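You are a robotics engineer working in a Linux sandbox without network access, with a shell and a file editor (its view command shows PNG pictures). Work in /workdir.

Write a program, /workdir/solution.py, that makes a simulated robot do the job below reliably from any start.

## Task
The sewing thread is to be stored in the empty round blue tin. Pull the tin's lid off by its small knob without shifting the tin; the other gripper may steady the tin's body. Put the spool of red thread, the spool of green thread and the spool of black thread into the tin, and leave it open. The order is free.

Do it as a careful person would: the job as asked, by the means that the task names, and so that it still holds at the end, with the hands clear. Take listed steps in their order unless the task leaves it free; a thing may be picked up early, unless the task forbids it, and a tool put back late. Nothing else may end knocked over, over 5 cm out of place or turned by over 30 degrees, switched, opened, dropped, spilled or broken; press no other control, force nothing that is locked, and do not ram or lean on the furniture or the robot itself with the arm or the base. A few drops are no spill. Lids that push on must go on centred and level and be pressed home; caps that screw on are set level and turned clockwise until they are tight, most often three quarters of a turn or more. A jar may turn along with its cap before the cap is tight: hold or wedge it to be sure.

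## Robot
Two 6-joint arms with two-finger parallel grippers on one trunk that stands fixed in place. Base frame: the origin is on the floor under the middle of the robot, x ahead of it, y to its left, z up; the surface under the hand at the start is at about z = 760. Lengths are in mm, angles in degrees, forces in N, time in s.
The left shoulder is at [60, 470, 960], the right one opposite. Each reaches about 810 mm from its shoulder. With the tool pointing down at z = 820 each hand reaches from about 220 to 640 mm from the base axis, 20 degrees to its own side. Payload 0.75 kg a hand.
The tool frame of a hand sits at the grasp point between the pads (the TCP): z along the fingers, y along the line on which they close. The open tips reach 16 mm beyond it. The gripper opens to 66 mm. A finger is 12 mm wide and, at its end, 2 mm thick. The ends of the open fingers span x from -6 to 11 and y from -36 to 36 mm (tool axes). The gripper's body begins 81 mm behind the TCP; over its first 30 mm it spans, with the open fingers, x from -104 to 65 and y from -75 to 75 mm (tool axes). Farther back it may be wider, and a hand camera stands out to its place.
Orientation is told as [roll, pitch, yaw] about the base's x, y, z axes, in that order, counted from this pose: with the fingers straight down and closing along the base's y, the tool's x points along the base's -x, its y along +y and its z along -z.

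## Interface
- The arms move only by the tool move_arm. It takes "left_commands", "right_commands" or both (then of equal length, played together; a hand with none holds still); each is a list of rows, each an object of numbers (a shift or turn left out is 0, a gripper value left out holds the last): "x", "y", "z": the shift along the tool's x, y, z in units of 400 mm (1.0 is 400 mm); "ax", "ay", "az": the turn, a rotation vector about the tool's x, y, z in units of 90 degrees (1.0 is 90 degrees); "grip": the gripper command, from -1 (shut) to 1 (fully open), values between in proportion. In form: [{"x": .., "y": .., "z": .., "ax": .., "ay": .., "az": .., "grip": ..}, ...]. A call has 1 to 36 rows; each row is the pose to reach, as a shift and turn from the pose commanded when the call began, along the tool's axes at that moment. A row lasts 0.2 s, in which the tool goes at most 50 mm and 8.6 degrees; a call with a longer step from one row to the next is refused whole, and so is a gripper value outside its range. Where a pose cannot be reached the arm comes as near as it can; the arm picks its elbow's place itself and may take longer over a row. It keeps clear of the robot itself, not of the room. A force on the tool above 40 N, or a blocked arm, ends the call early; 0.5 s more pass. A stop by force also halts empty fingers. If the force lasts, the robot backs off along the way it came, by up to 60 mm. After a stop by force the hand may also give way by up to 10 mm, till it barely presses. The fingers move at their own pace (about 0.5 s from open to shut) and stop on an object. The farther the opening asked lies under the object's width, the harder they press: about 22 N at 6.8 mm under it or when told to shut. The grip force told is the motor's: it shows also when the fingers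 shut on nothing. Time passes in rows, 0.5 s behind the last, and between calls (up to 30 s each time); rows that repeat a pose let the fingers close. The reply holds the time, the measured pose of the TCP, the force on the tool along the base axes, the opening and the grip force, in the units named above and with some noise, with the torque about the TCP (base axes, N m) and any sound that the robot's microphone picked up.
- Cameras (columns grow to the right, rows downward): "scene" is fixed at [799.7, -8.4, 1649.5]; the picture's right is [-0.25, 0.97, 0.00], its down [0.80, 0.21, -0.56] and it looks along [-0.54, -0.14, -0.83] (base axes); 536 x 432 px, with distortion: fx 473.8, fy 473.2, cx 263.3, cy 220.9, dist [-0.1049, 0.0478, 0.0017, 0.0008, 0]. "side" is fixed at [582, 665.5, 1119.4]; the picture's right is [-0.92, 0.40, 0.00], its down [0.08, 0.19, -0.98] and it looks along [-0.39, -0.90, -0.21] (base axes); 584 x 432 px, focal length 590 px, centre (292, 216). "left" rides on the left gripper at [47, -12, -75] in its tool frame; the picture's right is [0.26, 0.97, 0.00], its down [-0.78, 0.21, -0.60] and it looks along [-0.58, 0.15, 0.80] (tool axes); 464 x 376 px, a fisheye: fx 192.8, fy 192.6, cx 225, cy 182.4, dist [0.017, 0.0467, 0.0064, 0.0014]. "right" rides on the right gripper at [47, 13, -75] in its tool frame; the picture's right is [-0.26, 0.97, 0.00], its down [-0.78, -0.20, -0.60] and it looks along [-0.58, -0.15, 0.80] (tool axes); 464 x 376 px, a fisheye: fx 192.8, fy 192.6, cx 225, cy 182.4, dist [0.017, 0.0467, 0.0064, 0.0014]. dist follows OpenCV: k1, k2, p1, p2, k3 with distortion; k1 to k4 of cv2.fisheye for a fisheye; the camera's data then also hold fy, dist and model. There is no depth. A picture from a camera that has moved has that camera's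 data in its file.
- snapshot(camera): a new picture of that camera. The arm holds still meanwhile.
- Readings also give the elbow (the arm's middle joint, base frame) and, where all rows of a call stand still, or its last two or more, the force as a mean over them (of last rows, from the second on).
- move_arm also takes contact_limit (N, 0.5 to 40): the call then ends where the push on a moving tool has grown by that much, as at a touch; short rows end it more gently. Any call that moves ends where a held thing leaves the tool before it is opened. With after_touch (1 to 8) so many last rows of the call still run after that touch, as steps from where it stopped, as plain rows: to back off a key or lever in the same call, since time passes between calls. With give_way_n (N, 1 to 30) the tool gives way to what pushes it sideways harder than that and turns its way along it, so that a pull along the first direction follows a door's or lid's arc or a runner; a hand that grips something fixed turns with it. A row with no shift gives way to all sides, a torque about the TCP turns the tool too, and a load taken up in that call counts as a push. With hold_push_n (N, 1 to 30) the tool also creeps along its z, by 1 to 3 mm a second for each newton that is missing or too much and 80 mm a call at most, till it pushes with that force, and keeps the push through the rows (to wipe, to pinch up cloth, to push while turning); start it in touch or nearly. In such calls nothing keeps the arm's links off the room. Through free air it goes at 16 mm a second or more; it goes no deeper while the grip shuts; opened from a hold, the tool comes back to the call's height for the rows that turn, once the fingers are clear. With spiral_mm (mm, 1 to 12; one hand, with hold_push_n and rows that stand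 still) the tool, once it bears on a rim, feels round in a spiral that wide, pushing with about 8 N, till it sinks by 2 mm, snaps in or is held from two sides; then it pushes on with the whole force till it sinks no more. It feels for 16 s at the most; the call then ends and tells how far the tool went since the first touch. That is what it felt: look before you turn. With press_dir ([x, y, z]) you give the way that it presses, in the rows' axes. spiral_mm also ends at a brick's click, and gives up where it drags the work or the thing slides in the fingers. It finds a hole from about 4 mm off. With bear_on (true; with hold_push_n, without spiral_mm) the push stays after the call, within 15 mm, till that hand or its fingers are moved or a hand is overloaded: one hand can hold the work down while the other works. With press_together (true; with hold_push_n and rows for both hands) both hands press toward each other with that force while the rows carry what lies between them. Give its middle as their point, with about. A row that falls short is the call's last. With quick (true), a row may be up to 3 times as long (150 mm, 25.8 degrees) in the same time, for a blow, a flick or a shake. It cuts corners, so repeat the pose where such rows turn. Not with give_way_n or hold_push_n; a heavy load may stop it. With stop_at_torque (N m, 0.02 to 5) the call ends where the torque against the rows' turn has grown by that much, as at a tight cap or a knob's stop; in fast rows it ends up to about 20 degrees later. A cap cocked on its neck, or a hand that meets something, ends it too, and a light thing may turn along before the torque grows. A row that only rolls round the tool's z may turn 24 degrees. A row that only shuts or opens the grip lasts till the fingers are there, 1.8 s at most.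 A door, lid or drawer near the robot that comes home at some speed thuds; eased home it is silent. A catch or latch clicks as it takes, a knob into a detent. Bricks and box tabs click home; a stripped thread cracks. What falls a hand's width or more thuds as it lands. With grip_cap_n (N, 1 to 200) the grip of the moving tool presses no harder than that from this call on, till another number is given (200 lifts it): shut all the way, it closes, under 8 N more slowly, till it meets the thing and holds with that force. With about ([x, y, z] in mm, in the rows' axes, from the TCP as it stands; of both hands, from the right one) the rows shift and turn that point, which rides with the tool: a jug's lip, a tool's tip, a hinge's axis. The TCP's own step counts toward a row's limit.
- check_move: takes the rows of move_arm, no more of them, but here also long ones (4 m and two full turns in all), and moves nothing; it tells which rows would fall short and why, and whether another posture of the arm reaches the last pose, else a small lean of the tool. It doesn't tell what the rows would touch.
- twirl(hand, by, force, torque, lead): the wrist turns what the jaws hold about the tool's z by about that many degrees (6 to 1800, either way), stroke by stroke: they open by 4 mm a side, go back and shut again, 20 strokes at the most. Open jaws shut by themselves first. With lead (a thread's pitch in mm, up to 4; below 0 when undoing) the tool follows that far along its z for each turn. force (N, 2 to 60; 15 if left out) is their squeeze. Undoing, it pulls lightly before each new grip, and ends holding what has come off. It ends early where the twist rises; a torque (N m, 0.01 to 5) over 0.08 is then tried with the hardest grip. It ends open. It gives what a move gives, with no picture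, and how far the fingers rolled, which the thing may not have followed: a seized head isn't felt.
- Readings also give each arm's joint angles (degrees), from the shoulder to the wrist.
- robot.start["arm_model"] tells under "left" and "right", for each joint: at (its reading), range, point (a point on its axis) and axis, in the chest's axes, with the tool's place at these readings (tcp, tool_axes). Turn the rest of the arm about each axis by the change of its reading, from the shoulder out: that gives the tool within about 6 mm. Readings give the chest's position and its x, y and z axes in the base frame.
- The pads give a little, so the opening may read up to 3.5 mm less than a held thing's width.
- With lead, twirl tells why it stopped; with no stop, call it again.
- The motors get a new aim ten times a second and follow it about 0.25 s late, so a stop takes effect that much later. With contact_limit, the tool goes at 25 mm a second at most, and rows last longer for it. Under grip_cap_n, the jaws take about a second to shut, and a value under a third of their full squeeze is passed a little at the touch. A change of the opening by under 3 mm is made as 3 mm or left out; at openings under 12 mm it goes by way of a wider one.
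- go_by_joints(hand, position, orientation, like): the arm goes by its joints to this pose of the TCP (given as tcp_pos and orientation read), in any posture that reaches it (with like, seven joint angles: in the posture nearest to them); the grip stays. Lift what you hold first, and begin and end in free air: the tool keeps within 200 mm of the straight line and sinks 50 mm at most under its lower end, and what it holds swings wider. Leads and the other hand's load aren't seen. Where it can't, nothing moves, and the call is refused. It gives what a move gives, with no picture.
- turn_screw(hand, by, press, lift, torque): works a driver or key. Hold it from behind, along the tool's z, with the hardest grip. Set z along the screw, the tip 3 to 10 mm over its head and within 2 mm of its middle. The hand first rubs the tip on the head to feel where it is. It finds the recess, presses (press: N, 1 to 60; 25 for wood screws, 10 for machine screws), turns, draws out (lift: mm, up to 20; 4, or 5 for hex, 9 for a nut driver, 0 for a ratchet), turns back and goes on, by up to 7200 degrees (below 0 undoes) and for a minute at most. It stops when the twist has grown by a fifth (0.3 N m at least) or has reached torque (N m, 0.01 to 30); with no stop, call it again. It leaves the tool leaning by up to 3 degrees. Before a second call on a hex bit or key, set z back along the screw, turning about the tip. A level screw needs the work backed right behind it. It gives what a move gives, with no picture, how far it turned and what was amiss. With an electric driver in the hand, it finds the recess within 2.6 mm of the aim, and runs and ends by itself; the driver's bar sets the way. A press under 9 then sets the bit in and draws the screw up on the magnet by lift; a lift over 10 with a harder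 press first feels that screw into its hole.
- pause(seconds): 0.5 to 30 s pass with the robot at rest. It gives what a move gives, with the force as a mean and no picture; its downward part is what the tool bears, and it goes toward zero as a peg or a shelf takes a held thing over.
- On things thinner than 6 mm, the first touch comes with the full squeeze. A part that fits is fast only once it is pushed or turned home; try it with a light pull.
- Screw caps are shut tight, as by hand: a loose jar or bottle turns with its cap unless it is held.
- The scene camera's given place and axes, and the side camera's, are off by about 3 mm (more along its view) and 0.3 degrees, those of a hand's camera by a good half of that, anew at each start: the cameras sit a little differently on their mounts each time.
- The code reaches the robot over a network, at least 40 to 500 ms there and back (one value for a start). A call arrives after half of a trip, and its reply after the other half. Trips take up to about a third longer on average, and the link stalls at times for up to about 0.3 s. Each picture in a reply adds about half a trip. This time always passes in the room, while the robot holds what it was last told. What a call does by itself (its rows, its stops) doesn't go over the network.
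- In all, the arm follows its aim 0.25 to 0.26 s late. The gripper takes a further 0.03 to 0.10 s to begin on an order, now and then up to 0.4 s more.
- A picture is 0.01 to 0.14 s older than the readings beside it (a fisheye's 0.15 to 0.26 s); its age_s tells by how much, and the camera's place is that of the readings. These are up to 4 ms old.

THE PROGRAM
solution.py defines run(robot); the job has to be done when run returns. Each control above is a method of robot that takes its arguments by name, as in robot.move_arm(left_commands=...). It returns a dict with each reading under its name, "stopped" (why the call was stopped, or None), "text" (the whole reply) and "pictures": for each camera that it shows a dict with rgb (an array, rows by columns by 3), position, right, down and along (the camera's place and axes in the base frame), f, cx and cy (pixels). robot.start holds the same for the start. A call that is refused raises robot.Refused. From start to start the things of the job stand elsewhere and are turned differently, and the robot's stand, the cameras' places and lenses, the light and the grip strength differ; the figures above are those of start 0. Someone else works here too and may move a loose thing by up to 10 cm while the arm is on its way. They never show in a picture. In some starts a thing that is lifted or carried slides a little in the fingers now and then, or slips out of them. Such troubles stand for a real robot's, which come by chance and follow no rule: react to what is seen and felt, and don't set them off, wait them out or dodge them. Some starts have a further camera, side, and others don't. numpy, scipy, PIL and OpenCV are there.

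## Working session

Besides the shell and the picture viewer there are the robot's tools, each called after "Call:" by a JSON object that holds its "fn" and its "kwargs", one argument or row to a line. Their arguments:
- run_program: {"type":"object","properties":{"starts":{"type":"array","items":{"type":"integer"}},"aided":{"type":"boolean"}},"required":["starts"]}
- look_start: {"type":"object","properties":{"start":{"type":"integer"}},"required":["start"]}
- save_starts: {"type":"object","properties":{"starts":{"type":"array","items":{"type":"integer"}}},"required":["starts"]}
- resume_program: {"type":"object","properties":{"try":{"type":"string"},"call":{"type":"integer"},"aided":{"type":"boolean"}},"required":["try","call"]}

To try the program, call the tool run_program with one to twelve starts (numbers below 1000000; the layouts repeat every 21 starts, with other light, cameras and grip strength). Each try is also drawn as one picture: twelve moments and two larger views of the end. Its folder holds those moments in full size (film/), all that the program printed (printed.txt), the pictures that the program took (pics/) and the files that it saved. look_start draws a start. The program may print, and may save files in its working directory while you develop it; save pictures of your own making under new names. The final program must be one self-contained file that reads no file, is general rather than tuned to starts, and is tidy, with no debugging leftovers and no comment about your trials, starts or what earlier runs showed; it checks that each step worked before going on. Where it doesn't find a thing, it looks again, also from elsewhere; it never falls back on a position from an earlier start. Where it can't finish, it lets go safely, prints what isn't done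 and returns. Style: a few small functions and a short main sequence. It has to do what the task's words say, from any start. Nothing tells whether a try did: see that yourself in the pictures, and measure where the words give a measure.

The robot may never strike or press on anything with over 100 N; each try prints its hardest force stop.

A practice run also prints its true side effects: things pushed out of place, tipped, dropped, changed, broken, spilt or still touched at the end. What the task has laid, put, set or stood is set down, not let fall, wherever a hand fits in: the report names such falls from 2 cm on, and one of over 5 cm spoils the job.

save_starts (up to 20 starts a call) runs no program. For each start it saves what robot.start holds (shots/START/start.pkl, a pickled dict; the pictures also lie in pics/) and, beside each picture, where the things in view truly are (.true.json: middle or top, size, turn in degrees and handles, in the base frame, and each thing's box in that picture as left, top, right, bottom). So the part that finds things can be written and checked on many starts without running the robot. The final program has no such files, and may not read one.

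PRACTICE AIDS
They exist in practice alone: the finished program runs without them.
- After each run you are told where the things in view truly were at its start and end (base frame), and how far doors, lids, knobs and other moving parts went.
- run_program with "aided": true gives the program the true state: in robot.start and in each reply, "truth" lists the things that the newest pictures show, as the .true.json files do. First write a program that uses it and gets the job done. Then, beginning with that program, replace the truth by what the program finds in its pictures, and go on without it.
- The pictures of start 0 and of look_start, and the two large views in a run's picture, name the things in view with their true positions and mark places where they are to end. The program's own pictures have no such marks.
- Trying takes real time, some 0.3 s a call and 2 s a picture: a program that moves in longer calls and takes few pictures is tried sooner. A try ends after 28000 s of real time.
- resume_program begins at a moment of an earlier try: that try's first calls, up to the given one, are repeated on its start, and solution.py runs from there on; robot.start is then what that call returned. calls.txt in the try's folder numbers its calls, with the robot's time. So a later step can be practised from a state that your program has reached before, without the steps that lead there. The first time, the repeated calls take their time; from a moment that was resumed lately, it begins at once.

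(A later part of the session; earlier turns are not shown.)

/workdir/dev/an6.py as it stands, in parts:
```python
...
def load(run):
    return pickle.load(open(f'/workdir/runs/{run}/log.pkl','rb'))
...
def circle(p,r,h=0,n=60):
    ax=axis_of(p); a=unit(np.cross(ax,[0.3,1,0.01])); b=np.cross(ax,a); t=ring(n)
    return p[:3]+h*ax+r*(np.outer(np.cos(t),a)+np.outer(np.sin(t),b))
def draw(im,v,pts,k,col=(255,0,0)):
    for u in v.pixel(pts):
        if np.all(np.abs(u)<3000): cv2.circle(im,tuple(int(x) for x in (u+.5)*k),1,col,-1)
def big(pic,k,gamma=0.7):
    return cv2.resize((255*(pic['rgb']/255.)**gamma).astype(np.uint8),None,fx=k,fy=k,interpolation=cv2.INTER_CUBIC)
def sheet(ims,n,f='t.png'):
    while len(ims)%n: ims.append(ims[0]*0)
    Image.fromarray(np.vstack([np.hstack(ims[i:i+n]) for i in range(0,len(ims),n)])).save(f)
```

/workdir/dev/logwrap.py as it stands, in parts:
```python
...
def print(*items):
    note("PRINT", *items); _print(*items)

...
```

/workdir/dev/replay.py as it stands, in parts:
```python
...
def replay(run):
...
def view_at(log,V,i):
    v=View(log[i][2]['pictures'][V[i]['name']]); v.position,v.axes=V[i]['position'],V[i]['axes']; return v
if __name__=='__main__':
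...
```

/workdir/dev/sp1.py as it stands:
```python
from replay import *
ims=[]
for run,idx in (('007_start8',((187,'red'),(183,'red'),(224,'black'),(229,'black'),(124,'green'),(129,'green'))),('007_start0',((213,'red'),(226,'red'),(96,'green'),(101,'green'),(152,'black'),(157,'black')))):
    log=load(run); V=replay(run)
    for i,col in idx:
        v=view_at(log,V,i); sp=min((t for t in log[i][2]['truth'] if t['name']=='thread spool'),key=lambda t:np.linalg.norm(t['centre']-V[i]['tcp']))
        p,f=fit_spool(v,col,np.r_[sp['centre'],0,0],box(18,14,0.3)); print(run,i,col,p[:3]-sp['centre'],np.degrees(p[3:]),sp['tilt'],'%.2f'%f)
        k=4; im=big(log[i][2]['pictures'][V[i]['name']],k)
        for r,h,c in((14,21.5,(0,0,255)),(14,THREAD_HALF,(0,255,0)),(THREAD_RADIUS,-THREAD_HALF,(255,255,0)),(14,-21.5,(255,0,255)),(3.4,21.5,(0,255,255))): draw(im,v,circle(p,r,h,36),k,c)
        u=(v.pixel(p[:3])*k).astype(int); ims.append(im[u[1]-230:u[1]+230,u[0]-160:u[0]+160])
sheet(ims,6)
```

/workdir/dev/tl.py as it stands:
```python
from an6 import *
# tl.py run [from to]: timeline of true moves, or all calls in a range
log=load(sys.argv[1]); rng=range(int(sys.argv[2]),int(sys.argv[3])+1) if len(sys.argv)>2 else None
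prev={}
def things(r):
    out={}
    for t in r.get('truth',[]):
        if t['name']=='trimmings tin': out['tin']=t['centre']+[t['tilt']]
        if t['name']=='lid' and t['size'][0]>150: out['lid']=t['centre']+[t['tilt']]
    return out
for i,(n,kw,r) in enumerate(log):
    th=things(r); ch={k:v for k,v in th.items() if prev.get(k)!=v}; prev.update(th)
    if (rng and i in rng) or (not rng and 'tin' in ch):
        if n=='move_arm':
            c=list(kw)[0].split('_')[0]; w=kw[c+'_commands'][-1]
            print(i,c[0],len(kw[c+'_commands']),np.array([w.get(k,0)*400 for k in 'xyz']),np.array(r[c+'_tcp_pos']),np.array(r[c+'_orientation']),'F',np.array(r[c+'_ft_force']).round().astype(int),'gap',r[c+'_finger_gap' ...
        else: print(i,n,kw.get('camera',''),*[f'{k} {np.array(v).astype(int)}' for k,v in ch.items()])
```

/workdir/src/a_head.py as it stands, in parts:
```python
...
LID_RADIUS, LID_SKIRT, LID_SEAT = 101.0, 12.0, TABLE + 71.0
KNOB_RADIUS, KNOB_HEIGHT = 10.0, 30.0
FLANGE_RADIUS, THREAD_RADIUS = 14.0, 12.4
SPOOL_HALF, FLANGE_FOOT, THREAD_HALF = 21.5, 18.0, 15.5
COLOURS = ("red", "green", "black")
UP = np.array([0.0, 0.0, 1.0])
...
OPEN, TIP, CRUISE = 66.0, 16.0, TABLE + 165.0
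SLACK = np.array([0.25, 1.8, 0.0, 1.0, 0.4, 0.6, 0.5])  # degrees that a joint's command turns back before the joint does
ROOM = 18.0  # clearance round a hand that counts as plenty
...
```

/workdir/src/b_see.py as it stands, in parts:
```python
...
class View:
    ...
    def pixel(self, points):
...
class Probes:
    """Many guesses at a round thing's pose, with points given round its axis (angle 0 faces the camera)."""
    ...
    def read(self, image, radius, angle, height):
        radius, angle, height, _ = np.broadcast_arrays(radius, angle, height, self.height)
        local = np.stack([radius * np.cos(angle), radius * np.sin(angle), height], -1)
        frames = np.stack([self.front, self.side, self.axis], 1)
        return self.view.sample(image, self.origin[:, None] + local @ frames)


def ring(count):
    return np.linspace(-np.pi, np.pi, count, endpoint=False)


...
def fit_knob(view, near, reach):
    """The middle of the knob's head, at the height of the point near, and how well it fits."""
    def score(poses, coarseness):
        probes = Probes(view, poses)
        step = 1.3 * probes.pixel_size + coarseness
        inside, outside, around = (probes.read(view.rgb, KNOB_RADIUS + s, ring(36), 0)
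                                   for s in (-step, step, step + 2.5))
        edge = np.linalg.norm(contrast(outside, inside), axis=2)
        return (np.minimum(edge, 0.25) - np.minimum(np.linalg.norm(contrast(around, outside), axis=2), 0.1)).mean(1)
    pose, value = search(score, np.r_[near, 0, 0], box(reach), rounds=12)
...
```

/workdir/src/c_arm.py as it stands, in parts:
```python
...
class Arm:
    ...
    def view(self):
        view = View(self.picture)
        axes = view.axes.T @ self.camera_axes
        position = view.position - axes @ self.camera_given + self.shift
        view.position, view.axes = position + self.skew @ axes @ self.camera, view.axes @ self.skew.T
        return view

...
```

```bash
cd /workdir/dev; sed -i 's/= 14.0, 12.4$/= 14.0, 12.2/; s/= 21.5, 18.0, 15.5/= 21.5, 17.5, 14.2/' ../src/a_head.py; sed -i 's/(14,THREAD_HALF,(0,255,0))/(14,FLANGE_FOOT,(0,255,0))/' sp1.py; python3 sp1.py
```

```text
007_start8 187 red [-6.1  5.8 -5.1] [ 2.3 -0.6] 0 0.67
007_start8 183 red [-4.8  5.8 -5.9] [ 2.  -1.9] 0 0.90
007_start8 224 black [-5.6  8.   1.7] [ 0.7 -1.1] 0 0.73
007_start8 229 black [-4.6  7.7  1.1] [-0.2 -1.2] 1 0.68
007_start8 124 green [-0.4  2.7  0.4] [ 0.7 -0.9] 0 0.64
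007_start8 129 green [0.1 2.4 0.1] [ 0.5 -0.9] 1 0.63
007_start0 213 red [-4.  -4.9 -0.5] [-2.5  0.4] 0 0.72
007_start0 226 red [-11.2  -4.9   4.7] [0.3 6.2] 8 0.77
007_start0 96 green [-3.4 -6.3 -0.4] [-0.2  1.3] 0 0.54
007_start0 101 green [-2.6 -6.9 -1.9] [-0.4  0.8] 0 0.56
007_start0 152 black [-5.5 -2.1  3.2] [ 1.3 -1.5] 0 0.64
007_start0 157 black [-5.2 -2.8  1.7] [ 1.5 -2. ] 1 0.61
```

View /workdir/dev/t.png

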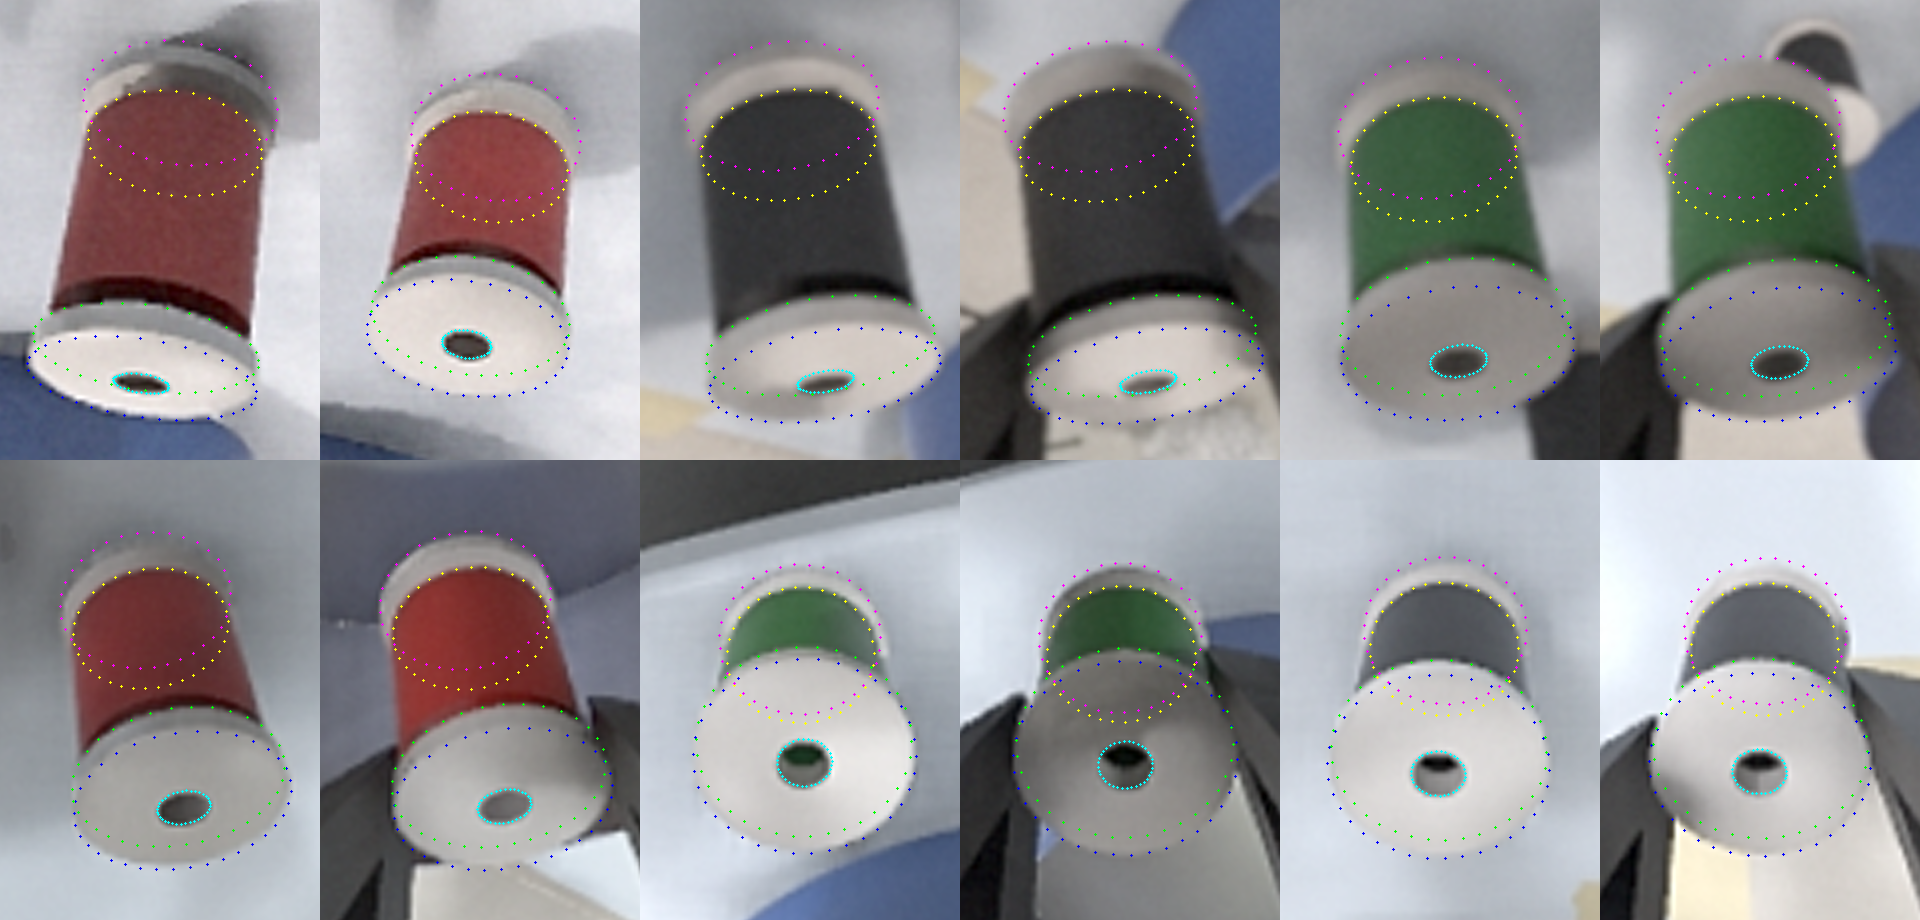

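```bash
cd /workdir/dev; sed -i 's/= 21.5, 17.5, 14.2/= 21.5, 17.5, 14.5/' ../src/a_head.py; cat ../runs/007_start0/notes.txt | cut -c1-110; python3 tl.py 007_start0 104 128
```

```text
   3 tin [ 444.9 -102.7  845.     0.     0. ] 0.16
   5 align left [ 2.  -2.7 -0.9] [1.7 2.7] 0.08
   9 align right [ 6.3 -1.6 -4.2] [1.3 2.6] 0.12
  11 find red [336.8  90.1 781.6   0.   -0. ] 0.74
  11 find green [ 754.2 -460.4  772.3    0.5   -1.4] 0.03
  11 find black [ 497.1 -364.6  780.9    0.     0. ] 0.84
  13 find red [ 689.  -176.9  778.7   -0.2    0.1] 0.02
  13 find green [ 444.9 -102.7  781.5    0.     0. ] 0.00
  13 find black [512.3 220.1 774.1   1.6  -0.2] 0.41
  16 find red [ 849.6 -442.6  772.9    1.6   -0.3] 0.34
  16 find green [ 850.  -443.7  771.4    1.5   -0.7] 0.28
  16 find black [ 499.3 -365.2  780.9   -0.     0. ] 0.84
  19 find red [330.2  97.3 779.7  -0.   -0.1] 0.76
  19 find green [ 294.  -118.5  780.4    0.    -0. ] 0.49
  19 find black [ 475.9 -348.6  776.6   -0.1    0.1] 0.71
  22 spot [ 412.9 -558.7  760. ] 30.03
  24 align right [ 0.3 -4.2  2.4] [0.4 0. ] 0.17
  30 knob [ 0.3  0.4 21.6] 0.17
  39 knob [1.2 0.1 2.3] 0.15
  79 plan green right 0 16.63
  82 spool green [11.6 -7.2  1.  -0.   0. ] 0.59
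  85 spool green [ 0.5 -3.8  0.2 -0.  -0. ] 0.51
  88 spool green [-1.  -1.7 -3.7  0.  -0. ] 0.30
  88 miss [ 1.2 -0.3 78.1]
  92 spool green [-1.5  2.   3.2  0.   0. ] 0.46
  92 miss [ 1.5  1.6 29.8]
  96 spool green [ 1.2 -0.5 -0.8 -0.   0. ] 0.51
  96 miss [-0.8 -0.7  0.4]
 101 held [-0.3 -1.4  0.7 -1.   0.8] [-2.1  2.5] 0.55
 101 place [-27.5 -16.5 -59.2] 15.81
 103 align right [ 1.9  1.1 -3.3] [0.  0.5] 0.26
 103 held [-0.3  0.6  1.1  0.7 -0.5] [-1.7 -0.2] 0.45
 108 align right [-3.9  0.1  0.1] [-0.4  0.4] 0.24
 108 held [ 1.5  0.5 -2.   0.7 -1.1] [-1.6 -1. ] 0.52
 130 stored green [ 1.   3.6  1.  -0.   0. ] 0.17
 130 plan black right 3 15.56
 133 spool black [-4.7  4.5  0.4 -0.  -0.1] 0.57
 136 spool black [ 1.1 -0.2  0.1 -0.  -0. ] 0.60
 140 spool black [ 1.4 -1.7  2.2  0.  -0. ] 0.45
 140 miss [ 2.1 -2.  67.3]
 144 spool black [ 0.8 -1.3 -0.1 -0.   0. ] 0.52
 144 miss [ 1.6 -0.8 32.3]
 152 spool black [ 1.4 -0.6  0.3 -0.   0. ] 0.59
 152 miss [-0.4 -0.7  0.6]
 157 held [-1.   1.2  0.2  0.1 -0.2] [-0.6 -1.6] 0.60
 157 place [ 27.5 -11.  -59.6] 16.34
 159 align right [-0.5  4.2  0.3] [ 1.1 -0.3] 0.19
 159 held [-0.   1.4  0.   0.3 -0.4] [-0.4 -1.3] 0.60
 164 align right [ 0.5 -4.6  0.7] [ 0.3 -0. ] 0.16
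 164 held [ 1.2 -0.2 -1.1 -0.1  0.1] [ 0.5 -2.1] 0.67
 185 stored green [ 6.7 -0.9 -9.7 -1.  -1. ] 0.01
 185 stored black [-22.7 -11.1  -8.1  -1.6  -0.2] 0.18
 185 plan red right 24 14.82
 188 spool red [11.3 -8.7 -0.3 -0.1  0.1] 0.62
 192 spool red [-1.4 -0.2 -1.8  0.  -0. ] 0.64
 196 spool red [-0.9 -0.9  1.4  0.  -0. ] 0.58
 196 miss [28.9 -1.1 63.2]
 203 spool red [-1.5  2.3 -1.  -0.  -0. ] 0.62
 203 miss [10.9  3.2 29.1]
 210 spool red [-1.6 -0.8  1.6 -0.  -0. ] 0.61
 210 miss [ 0.6  1.9 -2.5]
 213 spool red [-0.6 -0.3 -0.   0.  -0. ] 0.60
 213 miss [ 0.9 -0.2 -0. ]
 218 held [-0.5  0.8 -0.2 -0.  -0. ] [-5.1 -4.3] 0.79
 218 place [ 27.5  44.  -59.3] 16.76
 220 align right [ 8.9  0.9 -1.4] [0.8 1.9] 0.17
 220 held [ 0.2 -0.6 -0.9  0.   0.1] [-3.3 -1.1] 0.74
 226 align right [-4.2 -1.1 -1. ] [ 0.2 -0.7] 0.12
 226 held [ 0.7  0.7 -0.6  0.   0. ] [-3.2  2.3] 0.70
 257 stored green [14.4  3.8 -0.9  0.9 -1.4] 0.00
 257 stored black [ 4.1  5.3  0.  -0.1 -0.1] 0.45
 257 stored red [ 4.7  4.3  0.7  0.  -0. ] 0.42
104 r 3 [-6.7  2.5 14.8] [ 428.6 -117.7  915.4] [-1.7  3.1 28.8] F [-13 -14  -1] gap 25.1 
105 r 3 [ 4.8 -0.5 20.2] [ 426.8 -119.1  899.7] [-2.1  3.2 28.2] F [3 2 6] gap 25.1 
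106 r 3 [-2.   0.2 14.9] [ 427.6 -118.1  884. ] [-2.1  3.2 28.5] F [2 3 5] gap 25.1 
107 r 3 [-0.5  0.3 12.4] [ 426.8 -117.7  871.8] [-1.5  3.  29.1] F [2 3 5] gap 25.1 
108 snapshot right
109 r 3 [ 1.2  2.1 12. ] [ 425.5 -118.2  860. ] [-2.5  2.9 28.5] F [2 2 6] gap 25.1 
110 r 3 [ 0.1  2.6 11.9] [ 424.1 -116.9  848. ] [-2.5  2.8 28.8] F [2 1 6] gap 25.1 
111 r 3 [-1.5 -2.7 12. ] [ 424.5 -117.2  836.4] [-2.2  3.1 28.7] F [2 2 7] gap 25.1 
112 r 3 [-0.5  0.7 11.9] [ 425.6 -118.2  824.1] [-2.6  2.9 28.4] F [2 2 4] gap 25.1 
113 r 3 [ 0.2  2.7 11.9] [ 425.1 -118.2  811.5] [-2.5  2.8 28.7] F [2 2 5] gap 25.1 
114 r 3 [-5.5  2.1 -1.8] [ 426.4 -114.8  810.1] [-2.2  2.7 28.6] F [-13 -13   2] gap 25.1 
115 r 3 [ 3.1 -5.8 -9.5] [ 423.6 -118.3  807.9] [-2.5  3.2 28.6] F [15 15 -2] gap 25.1 
116 r 3 [-2.9  0.8 13.8] [ 426.2 -117.8  808.1] [-2.5  2.7 28.7] F [-11 -10   5] gap 25.1 
117 r 3 [7.3 2.9 7.2] [ 427.  -117.1  807.7] [-2.4  2.2 28.5] F [ 3  0 11] gap 25.1 
118 r 3 [ -6.9   1.4 -21.7] [ 425.9 -117.   807.5] [-2.3  2.5 28.4] F [ 1 -1 -3] gap 25.1 
119 r 2 [0 0 0] [ 424.8 -117.4  808.6] [-2.4  2.9 28.4] F [-3 -4 -3] gap 41.1 
120 r 3 [  0.5  -0.4 -10. ] [ 424.2 -118.1  809.8] [-2.5  3.3 28.7] F [ 9  7 -8] gap 41.1 
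121 r 3 [ -0.3  -0.1 -10.1] [ 423.1 -118.2  818.5] [-2.5  3.3 28.1] F [ 1  1 -8] gap 41.1 
122 r 3 [ -2.3  -3.9 -10.1] [ 425.6 -117.8  828.5] [-2.6  3.1 28.6] F [ 1  2 -9] gap 41.1 
123 r 3 [  2.    3.7 -10.1] [ 426.1 -116.8  839.3] [-2.3  2.4 28.2] F [ 3  2 -9] gap 41.1 
124 r 3 [ 1.9 -0.3 -9.9] [ 423.4 -117.8  848.4] [-2.3  3.1 28.5] F [ 1  0 -9] gap 41.1 
125 r 3 [ -1.8  -4.1 -10. ] [ 424.6 -117.5  858.5] [-2.3  2.9 28.4] F [ 0  1 -9] gap 41.1 
126 r 3 [  0.9   1.7 -10.1] [ 425.6 -117.5  868.5] [-2.8  2.8 28.3] F [ 1  1 -8] gap 41.1 
127 r 3 [ 0.9 -0.9 -9.9] [ 424.  -117.   877.7] [-2.3  3.1 28.9] F [ 0  1 -9] gap 41.1 
128 r 3 [  2.6  -1.6 -44.6] [ 424.4 -117.2  922.7] [-2.2  3.  28.8] F [ 1  1 -8] gap 41.1 
```

```bash
cd /workdir/dev; grep -n "knob\|align\|plan\|spot" ../runs/007_start8/notes.txt | cut -c1-100 | head -20; grep "knob" ../runs/007_start8/notes.txt | awk '{printf "%s,",$1}'; cat > kn1.py <<'E'
from replay import *
ims=[]
for run in sys.argv[1:]:
    log=load(run); V=replay(run)
    idx=[int(l.split()[0]) for l in open(f'/workdir/runs/{run}/notes.txt') if ' knob ' in l and 'PRINT' not in l]
    for i in idx:
        v=view_at(log,V,i); lid=[t for t in log[i][2]['truth'] if t['name']=='lid' and t['size'][0]>150][0]
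        kn=np.array(lid['handles'][0]); p,f=fit_knob(v,kn+[0,0,1],20)
        print(run,i,p-kn,f,V[i]['tcp']-kn)
        k=6; im=big(log[i][2]['pictures'][V[i]['name']],k); draw(im,v,circle(np.r_[p,0,0],10,0,36),k)
        u=(v.pixel(p)*k).astype(int); ims.append(np.pad(im,((300,300),(300,300),(0,0)))[u[1]:u[1]+600,u[0]+60:u[0]+540])
sheet(ims,4)
E
python3 kn1.py 007_start8 007_start0
```

```text
2:   6 align left [ 3.8 -5.7  0.5] [-1.3 -1.3] 0.13
3:   9 align right [ 0.4 -0.4 -1.2] [ 1.  -0.2] 0.08
16:  21 spot [539.  426.8 760. ] 27.06
17:  23 align left [-1.8 -3.1  1.6] [-0.6  0.2] 0.11
18:  27 knob [14.4  1.9 16.8] 0.09
19:  36 knob [ 5.5 -0.7 -1.4] 0.10
20:  44 knob [-0.8 -0.2 -3.3] 0.09
21:  47 knob [-1.1  0.8  1. ] 0.10
22:  55 knob [-2.6 -0.6 -0.6] 0.10
23:  63 knob [-1.  -0.7 -1.4] 0.09
24: 105 plan green right 27 6.59
35: 131 align right [ 1.4 -1.4 -3.6] [ 0.3 -0.2] 0.18
37: 142 align right [-0.  -0.7  2.6] [0.7 0.4] 0.17
40: 169 plan red left 39 7.02
49: 189 plan black right 39 -2.40
55: 205 plan black right 39 -1.69
66: 231 align right [9.1 5.3 1.3] [ 0.5 -0.2] 0.14
68: 237 align right [-3.2 -3.2  1.9] [-0.9 -1.5] 0.10
72: 259 plan red left 30 -17.05
75: 265 plan red left 39 6.48
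27,36,44,47,55,63,007_start8 27 [-0.1  4.5  1. ] 0.09378724 [-3.9  5.6 30.3]
007_start8 36 [-3.5  6.4  1. ] 0.10020406 [-3.   6.9 10.3]
007_start8 44 [-6.7  8.4  1. ] 0.085290894 [-9.5 11.3  5.1]
007_start8 47 [-5.6  8.1  1. ] 0.09511928 [-11.1  12.2   8.4]
007_start8 55 [-4.8  7.1  1. ] 0.09915686 [-9.4 12.4  6.2]
007_start8 63 [-4.7  7.   1. ] 0.088297166 [-8.  11.1  6.5]
007_start0 30 [-5.9 -3.6  1. ] 0.1688947 [-5.3 -3.7 31.6]
007_start0 39 [-6.1 -3.1  1. ] 0.14584996 [-5.2 -2.3 12.3]
```

View /workdir/dev/t.png

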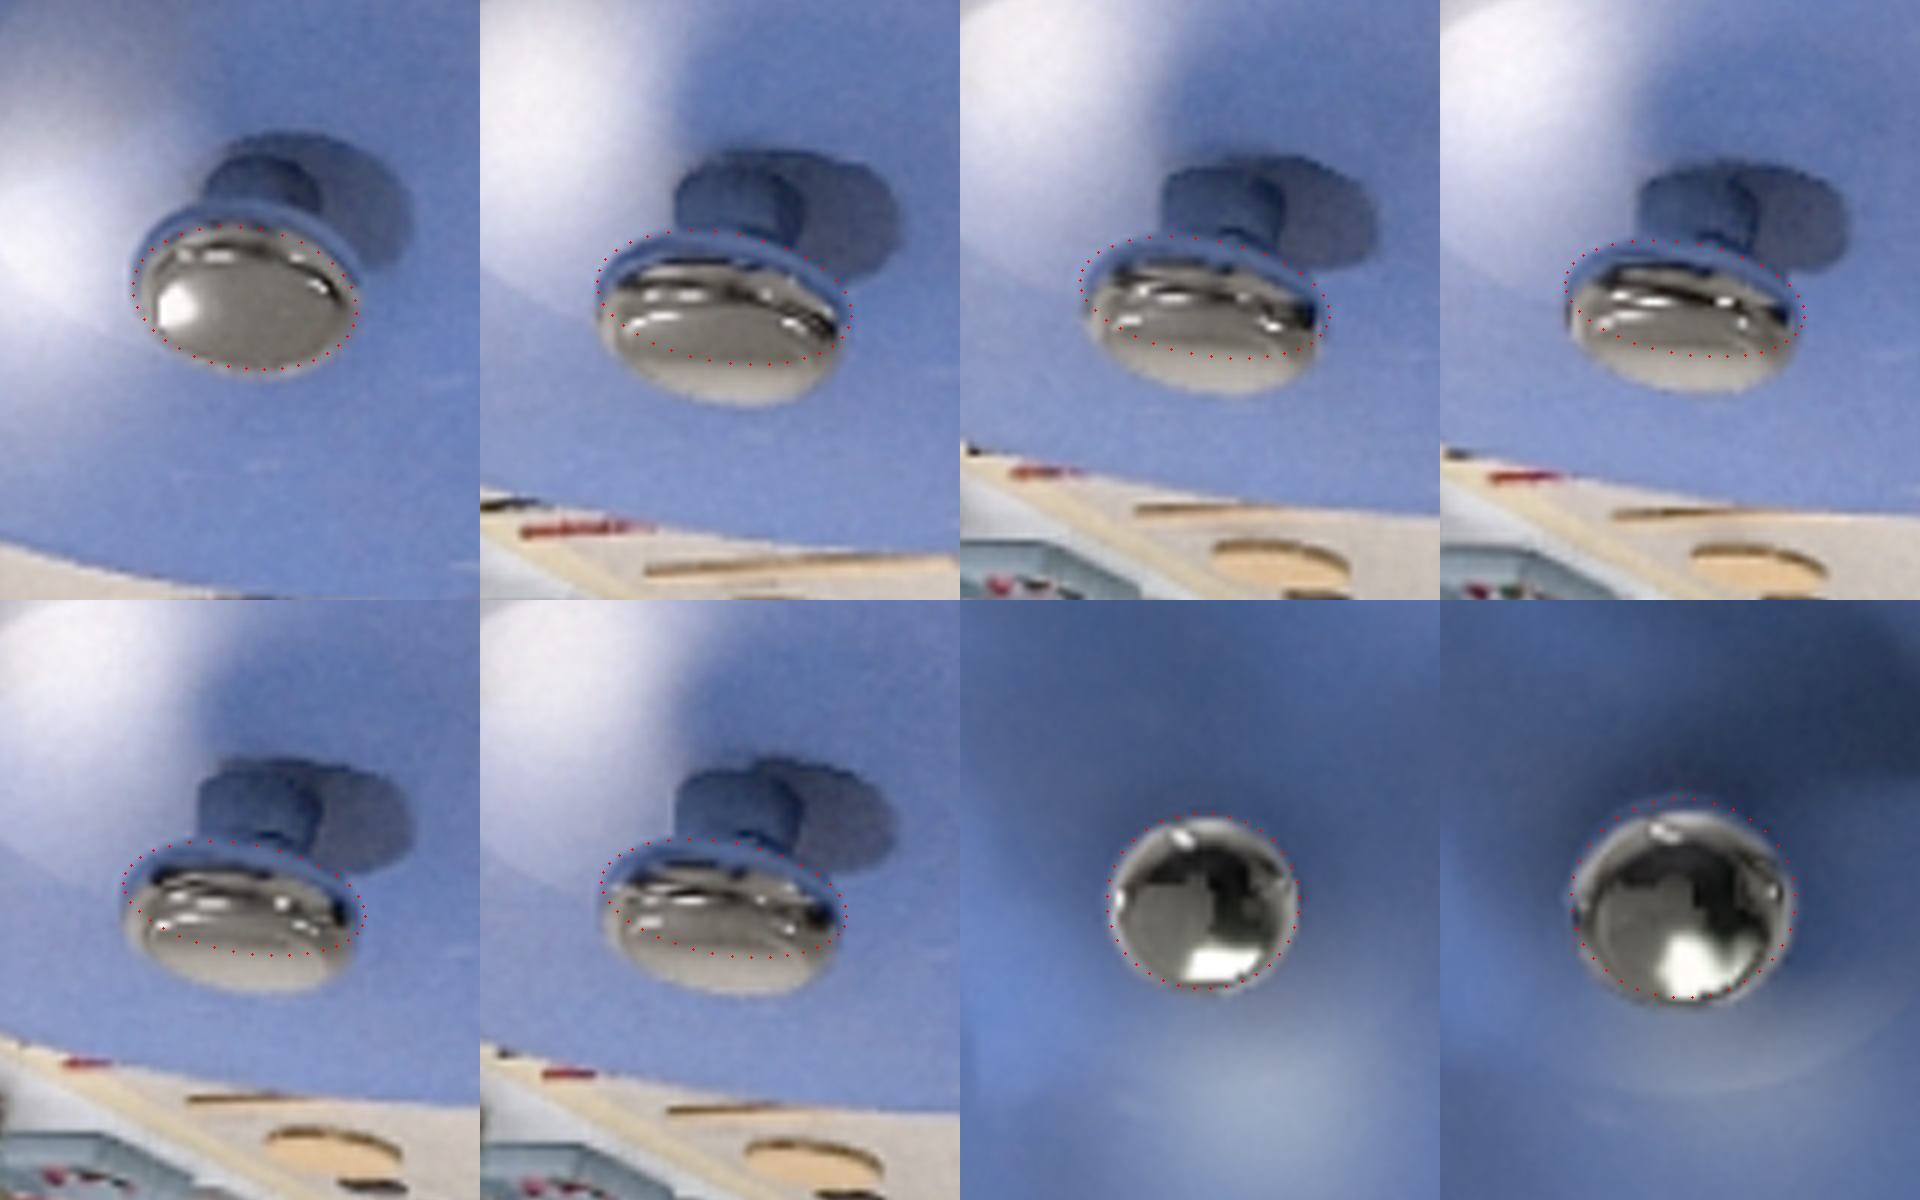

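```bash
cd /workdir; python3 - <<'E'
s=open('src/a_head.py').read()
s=s.replace("KNOB_RADIUS, KNOB_HEIGHT = 10.0, 30.0","KNOB_RADIUS, KNOB_HEIGHT = 10.0, 29.5")
s=s.replace("SLACK = np.array([0.25, 1.8, 0.0, 1.0, 0.4, 0.6, 0.5])","SLACK = np.array([0.15, 1.5, 0, 0.4, 0.15, 0.15, 0.15])")
open('src/a_head.py','w').write(s)
s=open('src/b_see.py').read()
s=s.replace("""        step = 1.3 * probes.pixel_size + coarseness
        inside, outside, around = (probes.read(view.rgb, KNOB_RADIUS + s, ring(36), 0)
                                   for s in (-step, step, step + 2.5))
""","""        step = 1.3 * probes.pixel_size + coarseness
        dome = -np.cos(ring(36)) * probes.offset ** 2 / (probes.offset ** 2 + probes.height ** 2)
        inside, outside, around = (probes.read(view.rgb, KNOB_RADIUS + s, ring(36), dome * (2.5 + 0.6 * s))
                                   for s in (-step, step, step + 2.5))
""")
open('src/b_see.py','w').write(s)
s=open('dev/kn1.py').read()
s=s.replace("draw(im,v,circle(np.r_[p,0,0],10,0,36),k)","P=Probes(v,np.r_[p,0,0][None]); a=ring(36); s2=(P.offset**2/(P.offset**2+P.height**2))[0,0]; draw(im,v,p+10*np.outer(np.cos(a),P.front[0])+10*np.outer(np.sin(a),P.side[0])-2.5*s2*np.outer(np.cos(a),UP),k)")
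open('dev/kn1.py','w').write(s)
E
cd dev; python3 kn1.py 007_start8 007_start0
```

```text
007_start8 27 [-2.   5.8  1. ] 0.12744935 [-3.9  5.6 30.3]
007_start8 36 [1.1 3.3 1. ] 0.10562536 [-3.   6.9 10.3]
007_start8 44 [-3.8  6.6  1. ] 0.12297993 [-9.5 11.3  5.1]
007_start8 47 [-2.   6.3  1. ] 0.11010545 [-11.1  12.2   8.4]
007_start8 55 [-1.6  5.2  1. ] 0.1030269 [-9.4 12.4  6.2]
007_start8 63 [-1.1  5.1  1. ] 0.10510732 [-8.  11.1  6.5]
007_start0 30 [-5.9 -3.7  1. ] 0.16724199 [-5.3 -3.7 31.6]
007_start0 39 [-6. -3.  1.] 0.14708263 [-5.2 -2.3 12.3]
```

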